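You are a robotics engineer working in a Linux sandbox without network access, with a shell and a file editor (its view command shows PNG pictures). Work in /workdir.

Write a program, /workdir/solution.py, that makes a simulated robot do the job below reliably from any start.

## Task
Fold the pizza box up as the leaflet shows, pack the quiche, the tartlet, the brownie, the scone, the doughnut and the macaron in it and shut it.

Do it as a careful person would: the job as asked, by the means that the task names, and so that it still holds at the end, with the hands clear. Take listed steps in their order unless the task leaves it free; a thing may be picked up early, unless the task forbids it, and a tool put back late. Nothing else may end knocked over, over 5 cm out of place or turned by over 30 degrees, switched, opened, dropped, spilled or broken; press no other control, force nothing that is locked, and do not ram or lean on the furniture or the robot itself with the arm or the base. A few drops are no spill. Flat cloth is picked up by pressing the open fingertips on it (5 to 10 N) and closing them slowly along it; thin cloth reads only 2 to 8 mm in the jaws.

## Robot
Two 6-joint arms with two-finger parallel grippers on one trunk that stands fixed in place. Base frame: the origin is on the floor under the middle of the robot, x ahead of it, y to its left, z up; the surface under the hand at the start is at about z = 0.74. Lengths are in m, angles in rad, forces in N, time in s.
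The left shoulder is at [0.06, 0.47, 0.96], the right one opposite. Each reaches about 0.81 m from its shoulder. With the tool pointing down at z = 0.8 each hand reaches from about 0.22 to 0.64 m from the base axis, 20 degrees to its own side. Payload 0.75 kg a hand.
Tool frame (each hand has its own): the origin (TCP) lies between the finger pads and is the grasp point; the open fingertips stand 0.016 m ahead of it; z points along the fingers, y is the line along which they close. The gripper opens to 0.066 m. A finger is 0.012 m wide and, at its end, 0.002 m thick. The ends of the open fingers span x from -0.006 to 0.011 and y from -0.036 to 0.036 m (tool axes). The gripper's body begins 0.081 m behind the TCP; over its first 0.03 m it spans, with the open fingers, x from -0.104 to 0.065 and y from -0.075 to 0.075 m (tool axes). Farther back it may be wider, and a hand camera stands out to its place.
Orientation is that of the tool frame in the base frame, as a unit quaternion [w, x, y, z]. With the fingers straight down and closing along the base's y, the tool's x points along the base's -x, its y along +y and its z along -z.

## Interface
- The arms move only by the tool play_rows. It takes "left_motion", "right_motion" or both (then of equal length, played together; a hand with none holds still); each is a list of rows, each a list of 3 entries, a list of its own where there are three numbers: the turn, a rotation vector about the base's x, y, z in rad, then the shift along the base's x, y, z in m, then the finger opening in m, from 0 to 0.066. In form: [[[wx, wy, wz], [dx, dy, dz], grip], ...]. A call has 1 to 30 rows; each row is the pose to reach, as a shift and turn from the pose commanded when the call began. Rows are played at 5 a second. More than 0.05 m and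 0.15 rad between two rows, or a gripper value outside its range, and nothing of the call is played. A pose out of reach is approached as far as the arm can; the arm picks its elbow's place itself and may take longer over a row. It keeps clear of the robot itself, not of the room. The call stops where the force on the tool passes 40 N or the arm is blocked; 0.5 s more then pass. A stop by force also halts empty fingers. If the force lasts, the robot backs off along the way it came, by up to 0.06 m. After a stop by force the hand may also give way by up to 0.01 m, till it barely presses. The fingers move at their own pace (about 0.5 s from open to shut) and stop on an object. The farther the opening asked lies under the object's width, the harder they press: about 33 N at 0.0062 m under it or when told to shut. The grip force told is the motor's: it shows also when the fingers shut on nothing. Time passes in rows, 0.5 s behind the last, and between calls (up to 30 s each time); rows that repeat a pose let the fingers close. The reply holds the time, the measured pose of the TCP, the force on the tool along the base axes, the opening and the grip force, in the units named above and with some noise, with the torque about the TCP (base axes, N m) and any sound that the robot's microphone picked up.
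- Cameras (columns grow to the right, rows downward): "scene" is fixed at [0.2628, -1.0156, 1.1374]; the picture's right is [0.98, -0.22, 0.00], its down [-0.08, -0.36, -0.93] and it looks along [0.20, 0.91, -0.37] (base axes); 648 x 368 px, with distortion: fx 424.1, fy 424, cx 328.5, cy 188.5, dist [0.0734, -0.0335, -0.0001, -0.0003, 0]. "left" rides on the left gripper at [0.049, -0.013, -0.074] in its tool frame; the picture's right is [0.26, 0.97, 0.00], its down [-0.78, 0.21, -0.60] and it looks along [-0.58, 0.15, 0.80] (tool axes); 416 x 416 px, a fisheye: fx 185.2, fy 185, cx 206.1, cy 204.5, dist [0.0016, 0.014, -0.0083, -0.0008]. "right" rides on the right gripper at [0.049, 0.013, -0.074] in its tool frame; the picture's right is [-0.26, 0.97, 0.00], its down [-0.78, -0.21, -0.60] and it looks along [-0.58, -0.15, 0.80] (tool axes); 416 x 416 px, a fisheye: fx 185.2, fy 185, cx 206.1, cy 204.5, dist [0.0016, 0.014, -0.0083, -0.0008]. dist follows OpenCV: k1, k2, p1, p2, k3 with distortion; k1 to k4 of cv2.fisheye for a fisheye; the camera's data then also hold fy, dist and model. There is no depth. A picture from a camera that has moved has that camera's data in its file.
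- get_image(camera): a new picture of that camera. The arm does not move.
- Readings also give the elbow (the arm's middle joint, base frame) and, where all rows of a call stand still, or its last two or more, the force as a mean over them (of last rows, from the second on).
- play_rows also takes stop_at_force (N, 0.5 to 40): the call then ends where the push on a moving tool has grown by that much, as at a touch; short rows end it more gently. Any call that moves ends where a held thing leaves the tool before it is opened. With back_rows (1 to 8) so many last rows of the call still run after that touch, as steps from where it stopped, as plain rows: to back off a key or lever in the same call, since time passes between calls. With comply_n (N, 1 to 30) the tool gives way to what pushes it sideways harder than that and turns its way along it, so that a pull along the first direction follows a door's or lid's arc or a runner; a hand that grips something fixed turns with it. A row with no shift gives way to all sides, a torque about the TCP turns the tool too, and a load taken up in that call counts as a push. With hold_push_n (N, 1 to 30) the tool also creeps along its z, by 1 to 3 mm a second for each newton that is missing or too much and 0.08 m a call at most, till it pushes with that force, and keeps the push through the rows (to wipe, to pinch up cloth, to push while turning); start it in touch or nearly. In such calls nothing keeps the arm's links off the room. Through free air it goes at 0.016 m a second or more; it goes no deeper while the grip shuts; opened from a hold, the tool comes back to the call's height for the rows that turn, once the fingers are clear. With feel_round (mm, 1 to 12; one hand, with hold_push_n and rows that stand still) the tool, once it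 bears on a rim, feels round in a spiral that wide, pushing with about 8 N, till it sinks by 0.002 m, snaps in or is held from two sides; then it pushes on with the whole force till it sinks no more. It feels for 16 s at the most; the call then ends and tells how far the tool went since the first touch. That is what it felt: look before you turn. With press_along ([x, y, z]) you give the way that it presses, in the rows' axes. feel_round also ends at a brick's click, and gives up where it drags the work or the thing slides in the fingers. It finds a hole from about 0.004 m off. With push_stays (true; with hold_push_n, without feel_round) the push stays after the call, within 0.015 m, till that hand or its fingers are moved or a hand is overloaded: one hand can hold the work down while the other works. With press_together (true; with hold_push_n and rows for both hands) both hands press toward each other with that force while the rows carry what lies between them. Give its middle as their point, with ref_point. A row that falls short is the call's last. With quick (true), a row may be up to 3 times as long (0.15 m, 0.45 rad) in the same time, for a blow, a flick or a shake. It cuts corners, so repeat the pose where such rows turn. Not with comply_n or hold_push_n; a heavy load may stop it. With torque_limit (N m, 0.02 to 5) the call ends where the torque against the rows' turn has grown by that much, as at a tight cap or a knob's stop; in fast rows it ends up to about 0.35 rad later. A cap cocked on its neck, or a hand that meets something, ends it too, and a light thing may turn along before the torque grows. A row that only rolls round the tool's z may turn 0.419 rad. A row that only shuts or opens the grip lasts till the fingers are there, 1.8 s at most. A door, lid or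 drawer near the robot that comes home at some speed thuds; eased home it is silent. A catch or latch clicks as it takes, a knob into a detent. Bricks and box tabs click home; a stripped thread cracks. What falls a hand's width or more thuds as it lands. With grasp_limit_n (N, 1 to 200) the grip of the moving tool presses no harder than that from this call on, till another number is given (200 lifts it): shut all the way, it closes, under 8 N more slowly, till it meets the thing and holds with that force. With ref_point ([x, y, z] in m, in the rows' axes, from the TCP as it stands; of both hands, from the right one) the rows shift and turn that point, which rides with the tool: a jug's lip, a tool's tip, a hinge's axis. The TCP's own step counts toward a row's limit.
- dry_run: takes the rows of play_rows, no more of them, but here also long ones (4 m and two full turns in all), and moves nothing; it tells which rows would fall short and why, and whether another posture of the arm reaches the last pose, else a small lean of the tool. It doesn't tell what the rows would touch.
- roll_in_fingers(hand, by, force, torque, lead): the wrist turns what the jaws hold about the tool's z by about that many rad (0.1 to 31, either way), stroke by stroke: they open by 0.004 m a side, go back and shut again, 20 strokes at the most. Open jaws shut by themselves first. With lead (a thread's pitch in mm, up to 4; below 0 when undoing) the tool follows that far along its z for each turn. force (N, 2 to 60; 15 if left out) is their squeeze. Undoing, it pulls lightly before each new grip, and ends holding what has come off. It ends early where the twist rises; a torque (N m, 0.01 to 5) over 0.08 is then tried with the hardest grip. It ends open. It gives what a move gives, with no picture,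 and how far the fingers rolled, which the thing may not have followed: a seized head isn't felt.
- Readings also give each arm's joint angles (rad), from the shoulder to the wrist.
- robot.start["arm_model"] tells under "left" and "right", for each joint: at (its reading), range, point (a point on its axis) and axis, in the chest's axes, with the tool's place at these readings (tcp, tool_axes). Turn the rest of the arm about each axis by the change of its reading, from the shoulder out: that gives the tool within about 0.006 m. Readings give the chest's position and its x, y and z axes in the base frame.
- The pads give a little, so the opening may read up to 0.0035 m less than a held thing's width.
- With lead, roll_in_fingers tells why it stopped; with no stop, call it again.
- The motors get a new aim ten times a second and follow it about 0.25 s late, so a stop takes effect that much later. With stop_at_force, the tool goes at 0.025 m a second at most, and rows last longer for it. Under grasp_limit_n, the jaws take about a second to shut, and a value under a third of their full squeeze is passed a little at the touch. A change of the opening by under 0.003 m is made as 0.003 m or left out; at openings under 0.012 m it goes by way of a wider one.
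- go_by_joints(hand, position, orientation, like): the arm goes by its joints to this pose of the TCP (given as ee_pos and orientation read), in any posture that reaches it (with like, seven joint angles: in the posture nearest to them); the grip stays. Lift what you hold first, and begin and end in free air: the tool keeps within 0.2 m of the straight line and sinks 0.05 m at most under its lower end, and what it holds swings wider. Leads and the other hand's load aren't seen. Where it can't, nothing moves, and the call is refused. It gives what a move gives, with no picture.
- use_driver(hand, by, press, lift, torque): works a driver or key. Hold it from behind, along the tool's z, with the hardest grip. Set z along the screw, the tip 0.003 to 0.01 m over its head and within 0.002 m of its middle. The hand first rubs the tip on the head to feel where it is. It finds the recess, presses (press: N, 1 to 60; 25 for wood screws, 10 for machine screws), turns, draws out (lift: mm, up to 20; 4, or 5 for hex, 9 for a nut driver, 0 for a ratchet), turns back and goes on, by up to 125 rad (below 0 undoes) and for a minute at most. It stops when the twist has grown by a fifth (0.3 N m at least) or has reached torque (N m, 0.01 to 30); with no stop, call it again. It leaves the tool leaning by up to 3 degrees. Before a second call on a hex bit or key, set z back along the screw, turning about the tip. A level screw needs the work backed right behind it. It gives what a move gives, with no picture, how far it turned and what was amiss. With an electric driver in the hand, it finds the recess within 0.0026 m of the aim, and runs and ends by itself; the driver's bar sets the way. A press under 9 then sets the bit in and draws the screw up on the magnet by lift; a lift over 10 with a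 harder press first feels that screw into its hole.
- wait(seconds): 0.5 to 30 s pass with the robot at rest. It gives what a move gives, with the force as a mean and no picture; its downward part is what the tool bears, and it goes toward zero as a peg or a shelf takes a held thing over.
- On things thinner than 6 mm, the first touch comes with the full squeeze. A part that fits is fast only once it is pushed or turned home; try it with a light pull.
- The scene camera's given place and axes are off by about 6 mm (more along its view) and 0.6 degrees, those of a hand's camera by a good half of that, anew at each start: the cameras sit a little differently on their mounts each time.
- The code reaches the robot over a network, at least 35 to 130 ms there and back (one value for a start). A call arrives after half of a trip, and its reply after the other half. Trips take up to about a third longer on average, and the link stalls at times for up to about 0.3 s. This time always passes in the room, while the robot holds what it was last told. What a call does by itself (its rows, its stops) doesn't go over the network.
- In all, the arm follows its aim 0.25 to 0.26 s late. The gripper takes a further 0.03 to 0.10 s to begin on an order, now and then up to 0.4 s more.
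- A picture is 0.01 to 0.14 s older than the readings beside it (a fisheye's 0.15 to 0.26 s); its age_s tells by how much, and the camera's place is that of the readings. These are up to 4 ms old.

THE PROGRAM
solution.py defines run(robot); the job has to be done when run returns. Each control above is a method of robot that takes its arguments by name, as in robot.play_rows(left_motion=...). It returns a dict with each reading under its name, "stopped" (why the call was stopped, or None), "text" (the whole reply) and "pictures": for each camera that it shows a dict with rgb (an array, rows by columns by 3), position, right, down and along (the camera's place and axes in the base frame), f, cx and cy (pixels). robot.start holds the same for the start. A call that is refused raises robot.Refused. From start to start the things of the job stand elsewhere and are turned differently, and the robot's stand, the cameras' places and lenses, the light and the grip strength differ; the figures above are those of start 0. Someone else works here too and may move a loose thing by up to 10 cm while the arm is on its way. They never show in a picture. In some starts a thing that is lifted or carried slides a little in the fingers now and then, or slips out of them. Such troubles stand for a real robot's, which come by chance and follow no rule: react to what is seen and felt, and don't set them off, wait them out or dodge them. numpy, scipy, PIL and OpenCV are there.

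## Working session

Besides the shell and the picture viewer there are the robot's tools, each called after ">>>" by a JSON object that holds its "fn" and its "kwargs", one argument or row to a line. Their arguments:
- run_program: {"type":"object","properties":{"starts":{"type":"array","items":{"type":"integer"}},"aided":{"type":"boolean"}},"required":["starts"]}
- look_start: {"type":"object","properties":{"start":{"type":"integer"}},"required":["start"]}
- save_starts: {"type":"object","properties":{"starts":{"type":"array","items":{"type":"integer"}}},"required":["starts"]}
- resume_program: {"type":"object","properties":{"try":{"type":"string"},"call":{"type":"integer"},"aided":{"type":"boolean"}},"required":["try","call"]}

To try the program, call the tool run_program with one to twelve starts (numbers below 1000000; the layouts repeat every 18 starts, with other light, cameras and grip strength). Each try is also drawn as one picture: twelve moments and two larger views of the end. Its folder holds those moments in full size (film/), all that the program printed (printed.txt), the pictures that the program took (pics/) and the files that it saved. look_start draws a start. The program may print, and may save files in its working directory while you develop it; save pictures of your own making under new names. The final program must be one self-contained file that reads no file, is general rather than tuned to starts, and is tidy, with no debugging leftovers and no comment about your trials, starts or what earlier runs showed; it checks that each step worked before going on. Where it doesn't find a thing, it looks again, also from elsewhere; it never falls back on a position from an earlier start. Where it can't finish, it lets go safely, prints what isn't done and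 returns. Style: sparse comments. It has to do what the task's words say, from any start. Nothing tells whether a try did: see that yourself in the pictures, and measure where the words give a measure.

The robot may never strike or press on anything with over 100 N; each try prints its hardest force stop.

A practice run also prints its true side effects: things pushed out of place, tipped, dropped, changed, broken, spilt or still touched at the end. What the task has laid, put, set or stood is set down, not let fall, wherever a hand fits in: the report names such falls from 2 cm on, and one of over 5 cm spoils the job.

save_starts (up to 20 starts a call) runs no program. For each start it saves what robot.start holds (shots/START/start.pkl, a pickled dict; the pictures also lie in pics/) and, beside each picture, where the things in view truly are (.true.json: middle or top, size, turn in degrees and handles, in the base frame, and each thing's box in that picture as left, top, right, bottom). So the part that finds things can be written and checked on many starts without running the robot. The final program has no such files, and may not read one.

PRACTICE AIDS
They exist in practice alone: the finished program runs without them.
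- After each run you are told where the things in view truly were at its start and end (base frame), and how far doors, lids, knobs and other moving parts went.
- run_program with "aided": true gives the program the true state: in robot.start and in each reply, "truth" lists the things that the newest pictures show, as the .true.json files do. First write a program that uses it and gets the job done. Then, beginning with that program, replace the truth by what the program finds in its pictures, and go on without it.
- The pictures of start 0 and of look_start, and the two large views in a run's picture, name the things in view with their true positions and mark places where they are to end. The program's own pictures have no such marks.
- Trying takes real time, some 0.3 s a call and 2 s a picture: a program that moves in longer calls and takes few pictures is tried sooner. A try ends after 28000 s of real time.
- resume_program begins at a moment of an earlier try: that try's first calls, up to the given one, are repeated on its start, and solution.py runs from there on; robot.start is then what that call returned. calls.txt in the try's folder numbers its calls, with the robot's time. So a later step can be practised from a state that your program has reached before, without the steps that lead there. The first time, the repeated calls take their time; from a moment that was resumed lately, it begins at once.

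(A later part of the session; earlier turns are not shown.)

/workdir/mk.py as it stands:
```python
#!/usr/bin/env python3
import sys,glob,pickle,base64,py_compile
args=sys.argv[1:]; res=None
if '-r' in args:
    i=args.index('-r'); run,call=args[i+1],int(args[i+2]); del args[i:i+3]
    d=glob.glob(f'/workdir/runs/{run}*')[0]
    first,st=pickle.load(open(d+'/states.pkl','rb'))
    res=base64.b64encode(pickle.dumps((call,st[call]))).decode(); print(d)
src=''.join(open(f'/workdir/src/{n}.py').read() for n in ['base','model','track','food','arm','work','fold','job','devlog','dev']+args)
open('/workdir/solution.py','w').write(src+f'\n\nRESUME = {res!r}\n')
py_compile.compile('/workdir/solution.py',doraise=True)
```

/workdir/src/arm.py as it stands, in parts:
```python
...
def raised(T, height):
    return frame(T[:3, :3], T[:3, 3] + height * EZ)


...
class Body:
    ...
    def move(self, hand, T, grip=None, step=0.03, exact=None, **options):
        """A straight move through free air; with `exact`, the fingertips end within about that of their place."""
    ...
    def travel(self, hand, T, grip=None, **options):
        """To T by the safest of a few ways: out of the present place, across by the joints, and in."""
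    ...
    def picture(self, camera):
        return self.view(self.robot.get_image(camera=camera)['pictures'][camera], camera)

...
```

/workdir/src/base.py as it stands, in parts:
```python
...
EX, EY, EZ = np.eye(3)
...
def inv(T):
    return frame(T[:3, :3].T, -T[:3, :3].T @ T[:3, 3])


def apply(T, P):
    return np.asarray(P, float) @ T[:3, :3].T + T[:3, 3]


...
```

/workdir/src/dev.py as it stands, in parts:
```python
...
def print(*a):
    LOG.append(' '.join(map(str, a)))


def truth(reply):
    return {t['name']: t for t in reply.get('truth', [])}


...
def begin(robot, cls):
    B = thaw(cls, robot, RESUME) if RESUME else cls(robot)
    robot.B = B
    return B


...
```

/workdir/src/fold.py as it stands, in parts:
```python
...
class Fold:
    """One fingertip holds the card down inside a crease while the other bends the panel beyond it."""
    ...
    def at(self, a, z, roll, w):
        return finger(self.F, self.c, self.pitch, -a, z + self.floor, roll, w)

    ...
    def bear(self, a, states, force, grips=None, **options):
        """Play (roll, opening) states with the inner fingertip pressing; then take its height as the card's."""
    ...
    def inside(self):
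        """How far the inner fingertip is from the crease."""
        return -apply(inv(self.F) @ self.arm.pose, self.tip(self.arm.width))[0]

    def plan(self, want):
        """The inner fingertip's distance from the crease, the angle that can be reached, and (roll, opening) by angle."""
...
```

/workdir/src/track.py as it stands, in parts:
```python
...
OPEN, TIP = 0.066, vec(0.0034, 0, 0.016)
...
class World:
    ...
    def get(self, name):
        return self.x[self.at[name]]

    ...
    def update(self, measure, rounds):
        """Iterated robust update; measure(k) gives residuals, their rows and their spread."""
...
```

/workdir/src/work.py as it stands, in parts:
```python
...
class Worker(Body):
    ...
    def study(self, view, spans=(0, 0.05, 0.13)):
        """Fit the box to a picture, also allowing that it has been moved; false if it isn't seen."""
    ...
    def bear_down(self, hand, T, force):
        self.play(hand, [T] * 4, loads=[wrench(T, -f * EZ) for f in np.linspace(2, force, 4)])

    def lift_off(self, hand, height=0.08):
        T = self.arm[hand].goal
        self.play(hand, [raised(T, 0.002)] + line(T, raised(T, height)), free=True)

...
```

>>> {"fn": "run_program", "kwargs": {
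  "starts": [3],
  "aided": true
}}

```text
start 3: the program ran to its end; ended at 820 s after 595 calls; force stops 0; side effects: none; picture: runs/052_start3/film.png
truly, at the start (base frame, m): pizza box middle [0.416, -0.166, 0.741], turned 151.0 degrees; quiche middle [0.541, 0.125, 0.759], turned 76.0 degrees; pizza box inside top [0.415, -0.168, 0.743], turned 151.0 degrees; tartlet middle [0.561, 0.205, 0.759], turned 76.0 degrees; brownie middle [0.461, 0.145, 0.76], turned 76.0 degrees; scone middle [0.481, 0.225, 0.763], turned 76.0 degrees; doughnut middle [0.382, 0.165, 0.761], turned 76.0 degrees; macaron middle [0.402, 0.245, 0.761], turned 76.0 degrees; pizza box right side middle [0.309, -0.107, 0.741], turned to 0.0 degrees (shut 90.0, open 0.0); pizza box right front ear middle [0.371, 0.004, 0.741], turned to 0.0 degrees (shut 90.0, open 0.0); pizza box right back ear middle [0.248, -0.218, 0.741], turned to 0.0 degrees (shut 90.0, open 0.0); pizza box front wall middle [0.477, -0.055, 0.741], turned to -0.0 degrees (shut 90.0, open 0.0); pizza box wall top middle [0.49, -0.03, 0.741], turned to -0.0 degrees (shut 90.0, open 0.0); pastry board middle [0.471, 0.185, 0.745], turned 76.0 degrees; pizza box inner wall middle [0.504, -0.006, 0.741], turned to 0.0 degrees (shut 90.0, open 0.0); pizza box back wall middle [0.354, -0.277, 0.741], turned to -0.0 degrees (shut 90.0, open 0.0)
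truly, at the end (base frame, m): pizza box middle [0.396, -0.25, 0.741], turned 161.0 degrees; quiche middle [0.541, 0.125, 0.759], turned 76.0 degrees; pizza box inside top [0.395, -0.251, 0.743], turned 161.0 degrees; tartlet middle [0.561, 0.205, 0.759], turned 76.0 degrees; brownie middle [0.461, 0.145, 0.76], turned 76.0 degrees; scone middle [0.481, 0.225, 0.763], turned 76.0 degrees; doughnut middle [0.382, 0.165, 0.761], turned 76.0 degrees; macaron middle [0.402, 0.245, 0.761], turned 76.0 degrees; pizza box left side middle [0.505, -0.286, 0.759], turned to 42.6 degrees (shut 90.0, open 0.0); pizza box left front ear middle [0.545, -0.166, 0.759], turned to 0.3 degrees (shut 90.0, open 0.0); pizza box left back ear middle [0.464, -0.406, 0.758], turned to 0.2 degrees (shut 90.0, open 0.0); pizza box front wall middle [0.436, -0.129, 0.742], turned to 0.3 degrees (shut 90.0, open 0.0); pizza box back wall middle [0.355, -0.37, 0.741], turned to 0.0 degrees (shut 90.0, open 0.0); pizza box wall top middle [0.446, -0.103, 0.742], turned to -0.0 degrees (shut 90.0, open 0.0); pizza box inner wall middle [0.455, -0.076, 0.742], turned to -0.0 degrees (shut 90.0, open 0.0); pizza box right side middle [0.299, -0.217, 0.766], turned to 75.7 degrees (shut 90.0, open 0.0)
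truly, parts that move: pizza box right side turns from 90 (shut) to 0 (open) degrees: 0 at the start, 0 to 130.1 on the way, 75.7 at the end; pizza box right front ear turns from 90 (shut) to 0 (open) degrees: 0 at the start, 0 to 0 on the way, 0 at the end; pizza box right back ear turns from 90 (shut) to 0 (open) degrees: 0 at the start, 0 to 0.3 on the way, 0.2 at the end; pizza box front wall turns from 90 (shut) to 0 (open) degrees: -0 at the start, -0 to 0.3 on the way, 0.3 at the end; pizza box wall top turns from 90 (shut) to 0 (open) degrees: -0 at the start, -0 to -0 on the way, -0 at the end; pizza box inner wall turns from 90 (shut) to 0 (open) degrees: 0 at the start, 0 to 0 on the way, -0 at the end; pizza box back wall turns from 90 (shut) to 0 (open) degrees: -0 at the start, -0 to 0.3 on the way, 0 at the end; pizza box left side turns from 90 (shut) to 0 (open) degrees: 0 at the start, 0 to 83.3 on the way, 42.6 at the end
595 calls, cpu 83
Traceback (most recent call last):
  File "solution.py", line 1760, in run
    job(robot)
    ~~~^^^^^^^
  File "solution.py", line 1771, in job
    B.work()
    ~~~~~~^^
  File "solution.py", line 1631, in work
    self.attempt(name, lambda: self.angle(name) > 1.3, partial(self.side, name))
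    ~~~~~~~~~~~~^^^^^^^^^^^^^^^^^^^^^^^^^^^^^^^^^^^^^^^^^^^^^^^^^^^^^^^^^^^^^^^^
  File "solution.py", line 1147, in attempt
    raise Failed(what)
<run_path>.Failed: side+
```

```bash
cd /workdir; wc -l solution.py; cut -c1-170 runs/052*/log.txt | head -90
```

```text
1774 solution.py
0 look s 0.92/229 e(-5,-0,-0): box(416,-166,741,-29,t0)
0 look r 0.88/316 e(-1,5,-0):
0 look l 0.83/128 e(-3,6,-1):
0 == side-:
  chose right 0 0 0 cost 0.00 strain 0.00
5 look r 0.88/163 e(3,10,-1):
8 dragged to [ 0.413 -0.21   0.   ]: box(409,-212,741,-28,t0) r(-10,1,1) w65 g0 F(-2,4,10)
10 look r 0.12/171 0.14/179 0.89/152 e(3,10,-1):
  chose right 0 0 0 cost 0.00 strain 0.00
13 look r 0.89/168 e(4,8,-1):
16 dragged to [ 0.413 -0.21   0.   ]: box(412,-219,741,-28,t0) r(-6,0,0) w66 g0 F(-1,4,8)
18 look r 0.19/169 0.15/174 0.88/154 e(3,10,-1):
  chose right 0 0 0 cost 0.00 strain 0.00
21 look r 0.88/166 e(5,8,-0):
24 dragged to [ 0.415 -0.21   0.   ]: box(415,-219,741,-28,t0) r(-7,-0,-0) w66 g0 F(-3,3,8)
26 look r 0.18/168 0.13/174 0.89/150 e(3,10,-1):
  chose right 1 0.0 0 cost 0.00 strain 0.00
29 look r 0.93/110 e(4,5,-0):
34 catch -0.045 floor 0.2 (w61) a6: r(-4,-0,-0) w59 g6 F(-1,3,22)
35 bend 32 r0.41 (w59) a8: r(-0,-2,-2) w53 g0 F(0,1,18)
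36 bend 46 r0.62 (w57) a7: box(412,-218,741,-28,t0) r(-0,-2,-2) w48 g0 F(-1,0,16)
39 look r 0.95/138 e(5,8,0) [s-~-0 lead 3]:
42 look r 0.88/249 e(6,7,0) [s-~-1 lead 27]:
42 == side-:
  chose right 0 0 0 cost 0.00 strain 0.00
45 look r 0.88/165 e(6,8,0):
48 dragged to [ 0.415 -0.21   0.   ]: box(405,-227,741,-27,t0) r(0,-0,1) w64 g0 F(-1,-1,14)
50 look r 0.12/169 0.32/166 0.88/148 e(6,8,1):
  chose right 0 0 0 cost 0.00 strain 0.00
53 look r 0.87/166 e(6,8,1):
56 dragged to [ 0.411 -0.21   0.   ]: box(411,-227,741,-27,t0) r(-1,-6,2) w64 g0 F(-9,-7,22)
58 look r 0.18/172 0.20/184 0.89/159 e(7,7,1):
  chose right 0 0 0 cost 0.00 strain 0.00
61 look r 0.90/165 e(6,9,1):
64 dragged to [ 0.415 -0.21   0.   ]: box(406,-234,741,-26,t0) r(6,-8,1) w64 g0 F(-5,-9,21)
66 look r 0.16/170 0.36/166 0.89/149 e(7,9,1):
  chose right 1 0.0 0 cost 0.00 strain 0.00
69 look r 0.92/111 e(6,8,0):
73 catch -0.045 floor -0.7 (w61) a9: r(-2,0,0) w62 g4 F(-0,2,23)
74 bend 32 r0.41 (w59) a9: box(403,-233,741,-25,t0) r(2,2,-1) w50 g0 F(2,5,16)
75 bend 46 r0.61 (w57) a10: r(2,2,-2) w50 g0 F(2,4,18)
78 look r 0.94/133 e(6,8,0) [s-~1 lead 1]:
81 look r 0.84/178 e(7,9,-0) [s-~4 lead 1]:
84 look r 0.92/189 e(6,9,-0) [s-~3 lead 0]:
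87 look r 0.79/245 e(7,8,0) [s-~-1 lead 4]:
87 == side-:
  chose right 0 0 0 cost 0.00 strain 0.00
90 look r 0.89/163 e(7,9,0):
93 dragged to [ 0.408 -0.21   0.   ]: box(411,-235,741,-25,t0) r(3,-9,1) w64 g0 F(-6,-8,20)
95 look r 0.19/171 0.31/181 0.88/158 e(5,9,0):
  chose right 0 0 0 cost 0.00 strain 0.00
98 look r 0.89/167 e(5,10,0):
101 dragged to [ 0.415 -0.21   0.   ]: box(418,-232,741,-26,t0) r(1,-7,1) w64 g0 F(-7,-8,25)
103 look r 0.19/172 0.29/181 0.89/159 e(6,9,1):
  chose right 0 0 0 cost 0.00 strain 0.00
106 look r 0.88/165 e(6,11,1):
109 dragged to [ 0.415 -0.21   0.   ]: box(412,-237,741,-24,t0) r(8,-8,1) w64 g0 F(-5,-10,23)
111 look r 0.16/170 0.88/152 e(5,13,1):
  chose right 1 0.0 0 cost 0.00 strain 0.00
114 look r 0.93/112 e(4,12,1):
117 catch -0.045 floor -1.1 (w61) a5: box(410,-234,741,-24,t0) r(-5,-4,-1) w58 g4 F(-4,-1,22)
118 bend 33 r0.41 (w59) a7: s-=4 r(-0,-1,-0) w50 g0 F(0,-0,20)
119 bend 46 r0.61 (w57) a7: r(-1,-1,-2) w50 g0 F(0,1,18)
122 look r 0.94/134 e(3,13,1) [s-~3 lead 3]:
125 look r 0.83/252 e(4,12,1) [s-~2 lead 49]:
125 == side-:
  chose right 0 0 0 cost 0.00 strain 0.00
128 look r 0.88/164 e(5,12,1):
131 dragged to [ 0.412 -0.21   0.   ]: box(416,-231,741,-24,t0) r(2,-7,1) w66 g0 F(-6,-8,22)
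133 look r 0.14/174 0.89/160 e(3,14,2):
  chose right 0 0 0 cost 0.00 strain 0.00
136 look r 0.89/166 e(3,15,2):
139 dragged to [ 0.415 -0.21   0.   ]: box(415,-234,741,-23,t0) r(3,-4,1) w66 g0 F(-4,-5,19)
141 look r 0.15/172 0.88/151 e(2,16,2):
  chose right 0 0 0 cost 0.00 strain 0.00
144 look r 0.89/161 e(1,17,2):
147 dragged to [ 0.415 -0.21   0.   ]: box(407,-244,741,-22,t0) r(4,-8,1) w66 g0 F(-5,-8,22)
149 look r 0.12/176 0.89/150 e(1,18,3):
  chose right 1 0.0 0 cost 0.01 strain 0.01
152 look r 0.93/116 e(1,18,2):
156 catch -0.045 floor 0.4 (w61) a5: r(-4,2,-0) w57 g8 F(-1,3,19)
157 bend 36 r0.41 (w58) a7: s-=34 r(-3,2,0) w55 g7 F(-1,2,22)
158 bend 67 r0.87 (w54) a2: s-=56 r(-7,1,-2) w47 g8 F(-2,4,18)
161 look r 0.94/124 e(1,18,2) [s-~22 lead 2]: s-=24
164 look r 0.81/265 e(1,17,2) [s-~26 lead 56]:
164 == side-:
  chose right 0 0 0 cost 0.00 strain 0.00
167 look r 0.88/158 e(1,17,2):
170 dragged to [ 0.408 -0.21   0.   ]: box(401,-247,741,-21,t0) r(5,-9,1) w65 g0 F(-6,-10,21)
172 look r 0.14/175 0.88/145 e(-2,19,2):
```

```bash
cd /workdir; grep -E "catch|bend" runs/052*/log.txt | cut -c1-130 | tail -42; for r in 041 042 043; do echo "## $r"; grep -vE "touch|off " runs/$r*/printed.txt | cut -c1-130 | head -24; done
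```

```text
35 bend 32 r0.41 (w59) a8: r(-0,-2,-2) w53 g0 F(0,1,18)
36 bend 46 r0.62 (w57) a7: box(412,-218,741,-28,t0) r(-0,-2,-2) w48 g0 F(-1,0,16)
73 catch -0.045 floor -0.7 (w61) a9: r(-2,0,0) w62 g4 F(-0,2,23)
74 bend 32 r0.41 (w59) a9: box(403,-233,741,-25,t0) r(2,2,-1) w50 g0 F(2,5,16)
75 bend 46 r0.61 (w57) a10: r(2,2,-2) w50 g0 F(2,4,18)
117 catch -0.045 floor -1.1 (w61) a5: box(410,-234,741,-24,t0) r(-5,-4,-1) w58 g4 F(-4,-1,22)
118 bend 33 r0.41 (w59) a7: s-=4 r(-0,-1,-0) w50 g0 F(0,-0,20)
119 bend 46 r0.61 (w57) a7: r(-1,-1,-2) w50 g0 F(0,1,18)
156 catch -0.045 floor 0.4 (w61) a5: r(-4,2,-0) w57 g8 F(-1,3,19)
157 bend 36 r0.41 (w58) a7: s-=34 r(-3,2,0) w55 g7 F(-1,2,22)
158 bend 67 r0.87 (w54) a2: s-=56 r(-7,1,-2) w47 g8 F(-2,4,18)
197 bend 56 r0.41 (w56) a15: s-=57 r(1,1,-1) w54 g5 F(1,2,19)
198 bend 88 r0.84 (w48) a5: s-=80 r(-8,0,-1) w42 g8 F(-6,2,21)
199 bend 92 r0.87 (w47) a5: s-=78 box(399,-245,741,-20,t0) r(-8,-1,-2) w41 g9 F(-4,2,19)
235 bend 71 r0.34 (w52) a22: s-=77 r(3,-2,-1) w46 g1 F(1,1,19)
236 bend 103 r0.67 (w39) a20: s-=108 r(1,-3,-3) w31 g0 F(1,-0,18)
237 bend 115 r0.78 (w33) a20: s-=112 r(-2,-3,-1) w31 g0 F(-1,-2,20)
272 bend 89 r0.21 (w46) a31: s-=86 r(-1,-2,-0) w43 g0 F(-0,0,20)
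273 bend 120 r0.33 (w31) a30: s-=110 r(-3,-2,-0) w31 g6 F(-3,-1,20)
274 bend 138 r0.52 (w25) a30: s-=129 r(-3,-2,-1) w24 g4 F(-2,-1,21)
309 catch -0.045 floor -2.9 (w61) a10: r(1,0,-1) w60 g5 F(6,2,12)
310 bend 32 r0.41 (w59) a9: r(-1,-0,0) w52 g0 F(3,2,11)
311 bend 46 r0.62 (w57) a11: box(411,-244,741,-19,t0) r(-4,0,-2) w47 g0 F(6,3,10)
348 catch -0.045 floor 0.4 (w61) a9: r(1,-1,-3) w58 g6 F(6,2,10)
349 bend 32 r0.41 (w59) a8: r(-0,-1,-2) w52 g0 F(4,2,14)
350 bend 46 r0.61 (w57) a10: r(-3,-1,-3) w47 g0 F(5,4,10)
390 catch -0.045 floor -0.3 (w61) a7: box(416,-246,741,-19,t0) r(3,-1,-1) w58 g7 F(6,1,14)
391 bend 32 r0.41 (w59) a7: r(1,-2,-1) w51 g0 F(6,2,14)
392 bend 46 r0.61 (w57) a8: r(-1,-1,-2) w48 g0 F(6,2,10)
431 catch -0.045 floor 0.1 (w61) a7: r(2,-0,-1) w56 g7 F(6,2,13)
432 bend 32 r0.41 (w59) a7: r(1,-0,-1) w52 g0 F(4,1,12)
433 bend 46 r0.62 (w57) a9: box(416,-246,741,-20,t0) r(-2,-0,-2) w48 g0 F(4,3,10)
469 catch -0.045 floor -0.7 (w61) a8: r(1,1,-1) w58 g8 F(7,2,12)
470 bend 32 r0.41 (w59) a9: s+=4 r(-2,-0,-1) w49 g0 F(4,1,12)
509 catch -0.045 floor -0.2 (w61) a8: r(2,-1,-3) w57 g4 F(6,2,12)
510 bend 35 r0.41 (w58) a7: s+=32 r(2,-3,-0) w53 g5 F(6,1,11)
511 bend 46 r0.56 (w57) a6: s+=40 box(416,-249,741,-20,t0) r(2,-4,-1) w51 g4 F(6,2,11)
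554 bend 46 r0.44 (w58) a8: s+=45 r(2,-1,-0) w53 g5 F(5,1,12)
555 bend 75 r0.87 (w52) a5: s+=66 box(415,-247,741,-21,t0) r(4,-2,0) w45 g5 F(5,2,19)
590 bend 61 r0.39 (w55) a12: s+=62 r(3,-2,0) w49 g5 F(7,0,11)
591 bend 93 r0.80 (w46) a11: s+=79 box(400,-253,741,-19,t0) r(4,-3,0) w39 g4 F(6,2,18)
592 bend 98 r0.87 (w44) a14: s+=83 box(397,-253,741,-20,t0) r(2,-5,-3) w38 g9 F(2,1,19)
## 041
fold wing+ right -1 -0.3 0.02 1.15
297 close -0.045 (w61) a18: r(0,2,-2) w61 g4 F(6,1,10)
298 bend 32 r0.34 (w58) a18: r(-3,1,-1) w50 g0 F(2,0,12)
299 bend 46 r0.52 (w56) a18: r(-2,1,-1) w49 g0 F(5,1,9)
fold wing+ right -1 -0.3 0.02 1.16
307 close -0.045 (w61) a18: r(0,1,-1) w59 g6 F(4,2,10)
308 bend 32 r0.34 (w58) a17: r(-2,-0,-1) w50 g0 F(3,1,11)
309 bend 46 r0.52 (w56) a17: r(-1,-1,-1) w49 g0 F(5,1,8)
fold wing+ right -1 -0.3 0.02 1.16
317 close -0.045 (w61) a17: r(1,-1,-1) w59 g6 F(5,1,10)
318 bend 32 r0.34 (w58) a17: r(-2,-0,-1) w49 g0 F(3,0,11)
319 bend 46 r0.52 (w56) a17: r(-1,-0,-2) w49 g0 F(6,2,8)
fold wing+ right -1 -0.3 0.02 1.17
327 close -0.045 (w61) a16: r(1,-1,-1) w57 g7 F(6,1,10)
328 bend 32 r0.34 (w58) a16: r(-1,-0,-1) w48 g0 F(4,1,10)
fold wing+ right -1 -0.3 0.02 1.17
336 close -0.045 (w61) a16: r(1,-1,-1) w57 g6 F(6,1,11)
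337 bend 32 r0.34 (w58) a17: r(-2,-1,-1) w49 g0 F(4,1,10)
fold wing- right 1 0.0 0.02 0.85
347 close -0.045 (w61) a13: box(414,-133,742,0,t0) r(-5,0,-1) w58 g6 F(-5,-1,20)
348 bend 32 r0.34 (w58) a13: w-=32 r(-5,0,-0) w56 g7 F(-4,-0,21)
349 bend 46 r0.52 (w56) a13: w-=47 r(-5,0,-0) w53 g6 F(-5,-2,17)
fold wing- right 1 0.3 -0.01 0.28
358 bend 50 r0.36 (w56) a23: w-=53 r(1,1,-0) w57 g6 F(0,-0,16)
## 042
fold wing+ right -1 0.0 0.02 0.63
469 close -0.045 (w61) a19: r(-1,1,-2) w60 g6 F(4,0,10)
470 bend 32 r0.34 (w58) a18: w+=8 r(-3,1,-1) w51 g0 F(-1,2,14)
471 bend 41 r0.46 (w57) a18: r(-2,1,-1) w50 g0 F(2,2,12)
fold wing+ right -1 -0.45 -0.01 0.8
480 bend 38 r0.38 (w58) a18: w+=40 r(-0,1,-0) w54 g6 F(3,1,10)
481 bend 70 r0.78 (w51) a18: w+=22 box(432,-106,742,0,t0) r(-2,2,-2) w40 g0 F(4,2,14)
fold wing+ right -1 -0.45 -0.01 0.75
492 bend 52 r0.36 (w56) a20: w+=53 r(0,-1,0) w52 g5 F(6,1,7)
494 bend 83 r0.72 (w47) a20: w+=57 box(426,-103,742,-3,t0) r(-0,-2,-1) w38 g3 F(4,1,9)
495 bend 97 r0.87 (w42) a22: w+=65 r(-1,-3,-0) w36 g3 F(3,1,12)
fold wing+ right -1 -0.45 0.02 0.62
506 bend 62 r0.32 (w54) a22: w+=64 r(1,0,-0) w48 g4 F(5,3,6)
507 bend 93 r0.64 (w43) a24: w+=70 box(417,-101,742,-6,t0) r(-1,-2,-2) w36 g2 F(5,2,6)
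509 bend 115 r0.84 (w33) a25: w+=74 r(1,-2,2) w35 g8 F(5,0,14)
fold wing+ right -1 -0.45 -0.01 0.41
519 bend 70 r0.29 (w52) a25: w+=72 r(-1,-1,-1) w46 g3 F(4,1,7)
520 bend 101 r0.55 (w39) a27: box(408,-94,742,-9,t0) r(1,-2,0) w37 g2 F(5,0,7)
521 bend 115 r0.63 (w31) a26: box(405,-93,742,-10,t0) r(3,-1,2) w32 g6 F(5,0,14)
529 pin tilt 0.60: s-=89 front=90 top=81 inner=98 l(1,1,-1) w0 g18 F(-2,3,15)
swing (1, np.float64(1.1102230246251565e-16)) 0.2779957847327856
535 behind: fe-=90 r(1,0,0) w66 g0 F(-0,0,-2)
536 on: r(0,-2,-0) w66 g0 F(-1,-2,1)
537 lid 14: lid=6 r(1,-3,0) w66 g0 F(-0,-3,-2)
## 043
530 gripped: s+=89 fe+=90 be+=89 be-=89 front=90 top=81 inner=98 box(404,-91,742,-10,t0) r(-3,-2,-5) w2 g23 F(1,1,-1)
531 moved: box(421,-127,744,0,t1) r(-1,-0,-1) w2 g23 F(-4,-2,-0)
fold wing+ right -1 -0.6 -0.01 0.76
541 bend 70 r0.29 (w52) a24: be+=92 w+=70 box(421,-127,741,0,t0) r(1,1,-1) w44 g0 F(5,-0,13)
542 bend 102 r0.54 (w38) a27: s+=90 w+=80 r(2,-0,1) w37 g2 F(6,1,12)
544 bend 133 r0.68 (w22) a27: be+=97 w+=99 box(420,-121,742,-5,t0) r(1,0,0) w20 g1 F(5,1,11)
stopped: stopped in row 5 (right hand): the force on the tool passed its limit at 47 N (the readings are from after the stop); the
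545 bend 161 r0.87 (w11) a29: be+=95 w+=116 box(417,-120,746,-4,t2) r(0,0,0) w13 g12 F(0,1,10)
fold wing+ right -1 -0.45 0.02 0.55
557 bend 88 r0.17 (w47) a37: w+=83 r(1,-0,0) w46 g0 F(7,2,13)
558 bend 120 r0.33 (w35) a38: w+=110 r(0,-1,0) w34 g4 F(7,2,12)
559 bend 151 r0.68 (w21) a37: w+=147 r(1,1,1) w19 g0 F(6,2,18)
560 bend 169 r0.76 (w11) a37: w+=163 r(1,0,-1) w9 g10 F(7,2,17)
fold wing+ right -1 -0.6 0.02 0.56
571 bend 115 r0.01 (w47) a42: box(411,-120,741,-5,t0) r(3,3,-0) w46 g0 F(6,1,12)
572 bend 147 r0.33 (w34) a48: w+=112 box(409,-118,742,-8,t0) r(-2,-1,-5) w32 g1 F(5,2,9)
573 bend 178 r0.60 (w6) a43: w+=157 r(6,-1,4) w11 g17 F(6,-1,23)
wall -1 0.5632244427979346
582 wall: s-=89 be+=90 l(-0,1,-2) w66 g0 F(2,0,14)
lift (-1, np.float64(1.1102230246251565e-16)) 0.12339096081023793
588 gripped: r(2,-1,1) w22 g0 F(1,0,-2)
589 lifted: flap=95 r(1,-1,0) w0 g15 F(-2,-1,-0)
590 lifted: r(0,-0,-1) w0 g14 F(-3,-3,1)
593 off: r(1,-1,-1) w40 g0 F(0,-1,-2)
```

View /workdir/runs/052_start3/film.png

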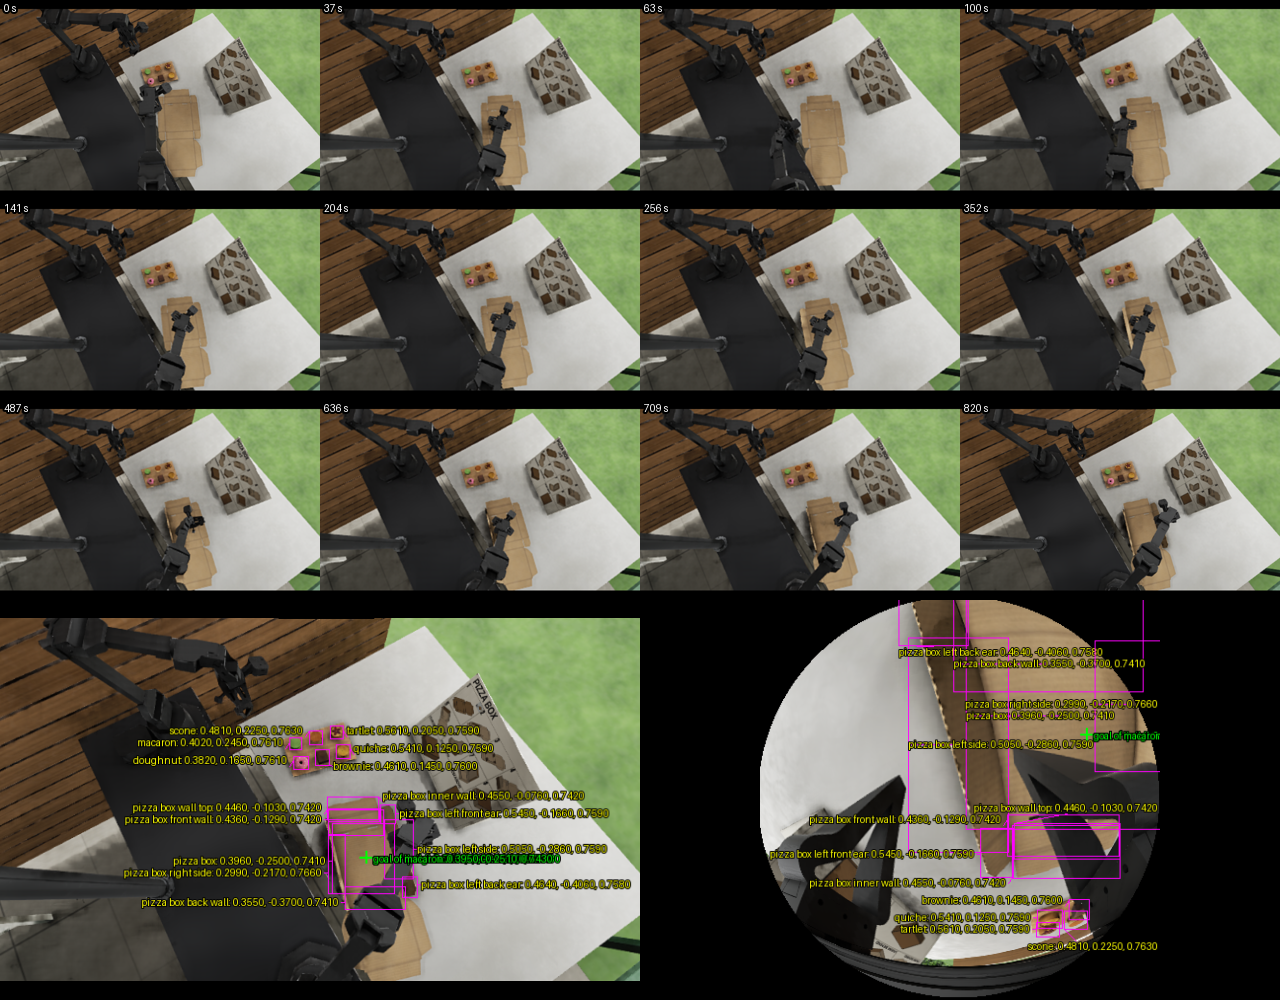

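```bash
cd /workdir; grep -n "== side+" runs/052*/log.txt | head -3; sed -n '/^277 /,/^311 /p' runs/052*/log.txt | tail -5 | cut -c1-120
cat > src/x1.py <<'E'


def job(robot):
    B = begin(robot, Job); W = B.world; h = 'right'; arm = B.arm[h]
    def ang(): return truth(robot.log[-1][2]).get('pizza box left side', {}).get('now', -99)
    for limit, low, press in ((6, -.045, 22), (8.5, -.045, 22), (4, -.045, 22), (6, -.07, 22), (6, -.07, 30), (8.5, -.07, 30)):
        f = Fold(B, 'side+', h, -1, 0, 0)
        a, end, state = f.plan(.8); w = state(0)[1]; wide = min(OPEN, w + .005)
        B.travel(h, f.at(a, .035, 0, OPEN), OPEN); B.study(B.picture(h)); f.update()
        B.move(h, f.at(a, .009, low, wide), wide, exact=.0015)
        f.bear(a, [(low, wide)] * 3, [1, 4, 6])
        f.bear(a, [(low, x) for x in (wide, wide, w + .002, w, w)], press, [wide] + [w - .009] * 4, grasp_limit_n=limit)
        def tips():
            p = [apply(inv(f.F) @ arm.pose, TIP + s * f.c * arm.width / 2 * EY) * 1e3 for s in (-1, 1)]
            return f'in({p[0][0]:.1f},{p[0][2]:.1f}) out({p[1][0]:.1f},{p[1][2]:.1f})'
        print(f'--- limit {limit} low {low} press {press} floor {f.floor * 1e3:.1f}')
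        print(f'   {ang():.1f} {tips()} w{arm.width * 1e3:.1f} g{arm.squeeze:.1f} F{arm.force.round()}')
        for r in (-.02, .01, .04, .08, .12, .18):
            f.bear(a, [(r, w)] * 2, press, w - .009)
            print(f'   r {r}: {ang():.1f} {tips()} w{arm.width * 1e3:.1f} g{arm.squeeze:.1f} F{arm.force.round()}')
            if arm.squeeze < 1.5: break
        f.bear(a, [(r, OPEN)] * 3, 5); print(f'   rest {ang():.1f}')
        B.lift_off(h, .03)
        T = f.at(-.04, 0, 0, 0); B.move(h, raised(T, .03), 0.0); B.move(h, raised(T, .002)); B.bear_down(h, raised(T, .001), 8); B.lift_off(h, .03)
E
./mk.py x1 -r 052 277
```

```text
143:278 == side+:
162:314 == side+:
182:357 == side+:
/workdir/runs/052_start3
```

```bash
cd /workdir; ./mk.py x1 -r 052 278
```

```text
/workdir/runs/052_start3
```

>>> {"fn": "resume_program", "kwargs": {
  "try": "052_start3",
  "call": 278,
  "aided": true
}}

```text
start 3: the program ran to its end; ended at 553 s after 120 calls; force stops 0; side effects: none; picture: runs/053_start3/film.png
truly, at the start (base frame, m): pizza box middle [0.416, -0.166, 0.741], turned 151.0 degrees; quiche middle [0.541, 0.125, 0.759], turned 76.0 degrees; pizza box inside top [0.415, -0.168, 0.743], turned 151.0 degrees; tartlet middle [0.561, 0.205, 0.759], turned 76.0 degrees; brownie middle [0.461, 0.145, 0.76], turned 76.0 degrees; scone middle [0.481, 0.225, 0.763], turned 76.0 degrees; doughnut middle [0.382, 0.165, 0.761], turned 76.0 degrees; macaron middle [0.402, 0.245, 0.761], turned 76.0 degrees; pizza box right side middle [0.309, -0.107, 0.741], turned to 0.0 degrees (shut 90.0, open 0.0); pizza box right front ear middle [0.371, 0.004, 0.741], turned to 0.0 degrees (shut 90.0, open 0.0); pizza box right back ear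 middle [0.248, -0.218, 0.741], turned to 0.0 degrees (shut 90.0, open 0.0); pizza box front wall middle [0.477, -0.055, 0.741], turned to -0.0 degrees (shut 90.0, open 0.0); pizza box wall top middle [0.49, -0.03, 0.741], turned to -0.0 degrees (shut 90.0, open 0.0); pastry board middle [0.471, 0.185, 0.745], turned 76.0 degrees; pizza box inner wall middle [0.504, -0.006, 0.741], turned to 0.0 degrees (shut 90.0, open 0.0); pizza box back wall middle [0.354, -0.277, 0.741], turned to -0.0 degrees (shut 90.0, open 0.0)
truly, at the end (base frame, m): pizza box middle [0.419, -0.239, 0.742], turned 159.0 degrees; quiche middle [0.541, 0.125, 0.759], turned 76.0 degrees; pizza box inside top [0.418, -0.241, 0.743], turned 159.0 degrees; tartlet middle [0.561, 0.205, 0.759], turned 76.0 degrees; brownie middle [0.461, 0.145, 0.76], turned 76.0 degrees; scone middle [0.481, 0.225, 0.763], turned 76.0 degrees; doughnut middle [0.382, 0.165, 0.761], turned 76.0 degrees; macaron middle [0.402, 0.245, 0.761], turned 76.0 degrees; pizza box left side middle [0.533, -0.282, 0.742], turned to -0.0 degrees (shut 90.0, open 0.0); pizza box left front ear middle [0.577, -0.162, 0.742], turned to 0.3 degrees (shut 90.0, open 0.0); pizza box left back ear middle [0.488, -0.4, 0.742], turned to 0.6 degrees (shut 90.0, open 0.0); pizza box front wall middle [0.463, -0.12, 0.742], turned to 0.1 degrees (shut 90.0, open 0.0); pizza box back wall middle [0.374, -0.358, 0.742], turned to -0.0 degrees (shut 90.0, open 0.0); pizza box wall top middle [0.473, -0.094, 0.742], turned to 0.0 degrees (shut 90.0, open 0.0); pizza box inner wall middle [0.483, -0.068, 0.742], turned to -0.0 degrees (shut 90.0, open 0.0); pizza box right side middle [0.323, -0.203, 0.766], turned to 76.0 degrees (shut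 90.0, open 0.0)
truly, parts that move: pizza box right side turns from 90 (shut) to 0 (open) degrees: 0 at the start, 0 to 130.1 on the way, 76 at the end; pizza box right front ear turns from 90 (shut) to 0 (open) degrees: 0 at the start, 0 to 0 on the way, 0 at the end; pizza box right back ear turns from 90 (shut) to 0 (open) degrees: 0 at the start, 0 to 0.3 on the way, 0.2 at the end; pizza box front wall turns from 90 (shut) to 0 (open) degrees: -0 at the start, -0 to 0.3 on the way, 0.1 at the end; pizza box wall top turns from 90 (shut) to 0 (open) degrees: -0 at the start, -0 to -0 on the way, 0 at the end; pizza box inner wall turns from 90 (shut) to 0 (open) degrees: 0 at the start, 0 to 0 on the way, -0 at the end; pizza box back wall turns from 90 (shut) to 0 (open) degrees: -0 at the start, -0 to 0.2 on the way, -0 at the end; pizza box left side turns from 90 (shut) to 0 (open) degrees: 0 at the start, -0.1 to 14 on the way, -0 at the end
398 calls, cpu 7
   r 0.08: 8.5 in(-3.0,0.8) out(48.7,5.1) w51.9 g4.9 F[ 7.  3. 17.]
   r 0.12: 10.8 in(-2.9,0.7) out(48.6,7.1) w51.9 g4.5 F[ 8.  3. 16.]
   r 0.18: 14.0 in(-3.4,0.8) out(47.4,10.2) w51.7 g4.9 F[ 8.  3. 18.]
   rest 0.1
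--- limit 8.5 low -0.07 press 30 floor -0.6
   0.0 in(-1.9,0.9) out(49.0,-2.0) w51.0 g0.2 F[ 9.  2. 14.]
   r -0.02: 0.1 in(-3.0,0.7) out(47.3,-0.1) w50.4 g0.1 F[ 7.  1. 17.]
   rest 0.1
```

```bash
cd /workdir; cat runs/053*/log.txt | cut -c1-140
```

```text
282 look r 0.84/83 e(-4,26,4): s-=77 box(412,-241,741,-19,t0)
--- limit 6 low -0.045 press 22 floor -1.1
   1.1 in(-9.4,0.4) out(51.0,-2.1) w60.5 g6.8 F[ 5.  2. 10.]
   r -0.02: 2.5 in(-9.3,0.3) out(51.2,-0.8) w60.5 g6.4 F[ 4.  0. 16.]
   r 0.01: 4.5 in(-9.1,0.4) out(51.2,1.0) w60.3 g6.9 F[ 6.  1. 14.]
   r 0.04: 6.5 in(-9.2,0.4) out(51.1,2.7) w60.3 g6.3 F[ 3.  1. 15.]
   r 0.08: 9.3 in(-9.2,0.5) out(50.7,5.1) w60.1 g6.1 F[ 4.  2. 14.]
   r 0.12: 12.1 in(-9.0,0.4) out(50.6,7.7) w60.1 g5.9 F[ 5.  2. 14.]
   r 0.18: 0.0 in(-8.3,0.6) out(41.7,9.5) w50.8 g0.0 F[ 1. -0. 14.]
   rest 0.1
304 look r 0.85/83 e(-5,25,4): box(416,-241,742,-19,t0)
--- limit 8.5 low -0.045 press 22 floor -0.6
   0.7 in(-9.7,0.9) out(49.7,-1.5) w59.4 g6.5 F[ 6.  2. 12.]
   r -0.02: 2.3 in(-9.6,1.0) out(49.8,-0.2) w59.4 g6.2 F[ 4.  1. 15.]
   r 0.01: 4.4 in(-9.7,1.2) out(49.7,1.9) w59.4 g6.2 F[ 6.  1. 15.]
   r 0.04: 6.3 in(-9.9,1.1) out(49.4,3.4) w59.4 g6.1 F[ 5.  1. 15.]
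   r 0.08: 9.0 in(-9.6,1.1) out(49.4,5.9) w59.2 g5.1 F[ 6.  1. 14.]
   r 0.12: 11.3 in(-9.7,1.4) out(48.8,8.7) w59.0 g9.1 F[ 5.  1. 14.]
   r 0.18: 6.6 in(-8.9,1.4) out(47.7,11.6) w57.6 g0.7 F[-2.  1. 16.]
   rest 0.1
325 look r 0.84/87 e(-6,25,4): box(428,-241,741,-20,t0)
--- limit 4 low -0.045 press 22 floor -0.5
   0.8 in(-6.8,1.0) out(49.4,-1.1) w56.3 g5.7 F[ 6.  1. 11.]
   r -0.02: 2.3 in(-7.8,1.2) out(48.5,0.3) w56.3 g5.2 F[ 5.  1. 12.]
   r 0.01: 4.0 in(-7.8,1.2) out(48.3,1.7) w56.1 g5.3 F[ 5.  1. 12.]
   r 0.04: 5.9 in(-7.8,1.1) out(48.2,3.3) w56.1 g5.5 F[ 5.  0. 12.]
   r 0.08: 8.9 in(-7.5,1.1) out(48.4,5.8) w56.1 g5.1 F[ 5.  1. 12.]
   r 0.12: 11.3 in(-7.6,0.8) out(47.9,7.8) w55.9 g4.8 F[ 6.  1. 12.]
   r 0.18: 0.1 in(-7.3,1.2) out(42.0,10.3) w50.2 g0.0 F[ 4.  0. 12.]
   rest 0.1
346 look r 0.85/84 e(-6,26,4): box(434,-241,742,-20,t0)
--- limit 6 low -0.07 press 22 floor -0.7
   -0.0 in(-3.0,0.8) out(48.5,-2.5) w51.7 g3.8 F[8. 2. 9.]
   r -0.02: 2.4 in(-3.9,0.4) out(47.6,-0.7) w51.5 g3.7 F[ 5.  1. 13.]
   r 0.01: 4.1 in(-3.9,0.3) out(47.6,0.6) w51.5 g2.9 F[ 5.  1. 14.]
   r 0.04: 5.9 in(-4.0,0.2) out(47.4,2.1) w51.5 g2.6 F[ 4.  2. 13.]
   r 0.08: 7.3 in(-3.5,0.3) out(47.6,4.5) w51.3 g2.1 F[ 6.  2. 12.]
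   r 0.12: 0.4 in(-3.4,0.3) out(46.1,6.2) w49.9 g0.1 F[ 4.  1. 13.]
   rest 0.4
travel cost right 1.24 3 2
366 look r 0.84/80 e(-5,25,4): box(431,-240,741,-20,t0)
--- limit 6 low -0.07 press 30 floor -0.6
   0.1 in(-3.2,0.9) out(49.1,-2.1) w52.4 g6.3 F[ 6.  2. 18.]
   r -0.02: 2.9 in(-2.9,0.8) out(49.2,0.2) w52.1 g5.5 F[ 7.  2. 18.]
   r 0.01: 4.6 in(-3.0,0.7) out(49.1,1.7) w52.1 g4.9 F[ 7.  2. 19.]
   r 0.04: 6.1 in(-3.2,0.6) out(48.8,2.8) w52.1 g4.7 F[ 8.  2. 19.]
   r 0.08: 8.5 in(-3.0,0.8) out(48.7,5.1) w51.9 g4.9 F[ 7.  3. 17.]
   r 0.12: 10.8 in(-2.9,0.7) out(48.6,7.1) w51.9 g4.5 F[ 8.  3. 16.]
   r 0.18: 14.0 in(-3.4,0.8) out(47.4,10.2) w51.7 g4.9 F[ 8.  3. 18.]
   rest 0.1
386 look r 0.84/78 e(-4,23,4): box(424,-240,742,-20,t0)
--- limit 8.5 low -0.07 press 30 floor -0.6
   0.0 in(-1.9,0.9) out(49.0,-2.0) w51.0 g0.2 F[ 9.  2. 14.]
   r -0.02: 0.1 in(-3.0,0.7) out(47.3,-0.1) w50.4 g0.1 F[ 7.  1. 17.]
   rest 0.1
```

```bash
cd /workdir; cat > src/x1.py <<'E'


def job(robot):
    B = begin(robot, Job); W = B.world; h = 'right'; arm = B.arm[h]
    def ang(): return truth(robot.log[-1][2]).get('pizza box left side', {}).get('now', -99)
    low = -.045
    for a, limit, press in ((.003, 7, 22), (.003, 10, 26), (.01, 10, 30), (.003, 13, 30), (.01, 13, 32), (.003, 16, 30)):
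        f = Fold(B, 'side+', h, -1, 0, 0)
        w = a + f.length; wide = min(OPEN, w + .005)
        B.travel(h, f.at(a, .035, 0, OPEN), OPEN); B.study(B.picture(h)); f.update()
        B.move(h, f.at(a, .009, low, wide), wide, exact=.0015)
        f.bear(a, [(low, wide)] * 3, [1, 4, 6])
        f.bear(a, [(low, x) for x in (wide, wide, w + .002, w, w)], press, [wide] + [0] * 4, grasp_limit_n=6)
        def tips():
            p = [apply(inv(f.F) @ arm.pose, TIP + s * f.c * arm.width / 2 * EY) * 1e3 for s in (-1, 1)]
            return f'in({p[0][0]:.1f},{p[0][2]:.1f}) out({p[1][0]:.1f},{p[1][2]:.1f})'
        print(f'--- a {a} limit {limit} press {press} floor {f.floor * 1e3:.1f}')
        print(f'   {ang():.1f} {tips()} w{arm.width * 1e3:.1f} g{arm.squeeze:.1f} F{arm.force.round()}')
        for r in (.02, .1, .16, .22, .28):
            f.bear(f.inside(), [(r, arm.width)] * 2, press, 0.0, grasp_limit_n=limit)
            print(f'   r {r}: {ang():.1f} {tips()} w{arm.width * 1e3:.1f} g{arm.squeeze:.1f} F{arm.force.round()}')
            if arm.width < .04: break
        f.bear(f.inside(), [(r, OPEN)] * 3, 5); print(f'   rest {ang():.1f}')
        B.lift_off(h, .03)
        T = f.at(-.04, 0, 0, 0); B.move(h, raised(T, .03), 0.0); B.move(h, raised(T, .002)); B.bear_down(h, raised(T, .001), 8); B.lift_off(h, .03)
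E
./mk.py x1 -r 052 278
```

```text
/workdir/runs/052_start3
```

>>> {"fn": "resume_program", "kwargs": {
  "try": "052_start3",
  "call": 278,
  "aided": true
}}

```text
start 3: the program ran to its end; ended at 552 s after 111 calls; force stops 0; side effects: none; picture: runs/054_start3/film.png
truly, at the start (base frame, m): pizza box middle [0.416, -0.166, 0.741], turned 151.0 degrees; quiche middle [0.541, 0.125, 0.759], turned 76.0 degrees; pizza box inside top [0.415, -0.168, 0.743], turned 151.0 degrees; tartlet middle [0.561, 0.205, 0.759], turned 76.0 degrees; brownie middle [0.461, 0.145, 0.76], turned 76.0 degrees; scone middle [0.481, 0.225, 0.763], turned 76.0 degrees; doughnut middle [0.382, 0.165, 0.761], turned 76.0 degrees; macaron middle [0.402, 0.245, 0.761], turned 76.0 degrees; pizza box right side middle [0.309, -0.107, 0.741], turned to 0.0 degrees (shut 90.0, open 0.0); pizza box right front ear middle [0.371, 0.004, 0.741], turned to 0.0 degrees (shut 90.0, open 0.0); pizza box right back ear middle [0.248, -0.218, 0.741], turned to 0.0 degrees (shut 90.0, open 0.0); pizza box front wall middle [0.477, -0.055, 0.741], turned to -0.0 degrees (shut 90.0, open 0.0); pizza box wall top middle [0.49, -0.03, 0.741], turned to -0.0 degrees (shut 90.0, open 0.0); pastry board middle [0.471, 0.185, 0.745], turned 76.0 degrees; pizza box inner wall middle [0.504, -0.006, 0.741], turned to 0.0 degrees (shut 90.0, open 0.0); pizza box back wall middle [0.354, -0.277, 0.741], turned to -0.0 degrees (shut 90.0, open 0.0)
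truly, at the end (base frame, m): pizza box middle [0.431, -0.237, 0.741], turned 157.0 degrees; quiche middle [0.541, 0.125, 0.759], turned 76.0 degrees; pizza box inside top [0.431, -0.238, 0.743], turned 157.0 degrees; tartlet middle [0.561, 0.205, 0.759], turned 76.0 degrees; brownie middle [0.461, 0.145, 0.76], turned 76.0 degrees; scone middle [0.481, 0.225, 0.763], turned 76.0 degrees; doughnut middle [0.382, 0.165, 0.761], turned 76.0 degrees; macaron middle [0.402, 0.245, 0.761], turned 76.0 degrees; pizza box left side middle [0.543, -0.284, 0.745], turned to 7.2 degrees (shut 90.0, open 0.0); pizza box left front ear middle [0.592, -0.166, 0.745], turned to 0.6 degrees (shut 90.0, open 0.0); pizza box left back ear middle [0.494, -0.4, 0.745], turned to 1.0 degrees (shut 90.0, open 0.0); pizza box front wall middle [0.48, -0.12, 0.742], turned to 0.4 degrees (shut 90.0, open 0.0); pizza box back wall middle [0.382, -0.354, 0.742], turned to 0.0 degrees (shut 90.0, open 0.0); pizza box wall top middle [0.491, -0.094, 0.742], turned to -0.0 degrees (shut 90.0, open 0.0); pizza box inner wall middle [0.502, -0.068, 0.742], turned to -0.0 degrees (shut 90.0, open 0.0); pizza box right side middle [0.337, -0.197, 0.766], turned to 75.9 degrees (shut 90.0, open 0.0)
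truly, parts that move: pizza box right side turns from 90 (shut) to 0 (open) degrees: 0 at the start, 0 to 76.7 on the way, 75.9 at the end; pizza box right front ear turns from 90 (shut) to 0 (open) degrees: 0 at the start, 0 to 0 on the way, 0 at the end; pizza box right back ear turns from 90 (shut) to 0 (open) degrees: 0 at the start, 0 to 0.2 on the way, 0.2 at the end; pizza box front wall turns from 90 (shut) to 0 (open) degrees: -0 at the start, -0 to 0.6 on the way, 0.4 at the end; pizza box wall top turns from 90 (shut) to 0 (open) degrees: -0 at the start, -0 to -0 on the way, -0 at the end; pizza box inner wall turns from 90 (shut) to 0 (open) degrees: 0 at the start, 0 to 0 on the way, -0 at the end; pizza box back wall turns from 90 (shut) to 0 (open) degrees: -0 at the start, -0 to 0.6 on the way, 0 at the end; pizza box left side turns from 90 (shut) to 0 (open) degrees: 0.4 at the start, -0.1 to 29.2 on the way, 7.2 at the end
389 calls, cpu 6
--- a 0.003 limit 16 press 30 floor -3.2
   7.7 in(-2.6,-1.7) out(48.4,-3.7) w51.0 g7.0 F[ 7.  2. 16.]
   r 0.02: 12.1 in(-1.6,-1.4) out(46.8,-0.0) w48.4 g16.0 F[ 6.  3. 18.]
   r 0.1: 16.4 in(-0.4,-1.6) out(46.8,3.7) w47.5 g15.6 F[ 6.  2. 17.]
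   r 0.16: 19.6 in(0.1,-1.4) out(46.7,6.4) w47.3 g14.7 F[ 7.  2. 18.]
   r 0.22: 22.6 in(0.6,-1.1) out(46.7,9.4) w47.3 g15.0 F[ 8.  2. 17.]
   r 0.28: 25.9 in(0.9,-0.7) out(46.4,12.4) w47.3 g14.5 F[ 8.  2. 19.]
   rest 9.0
```

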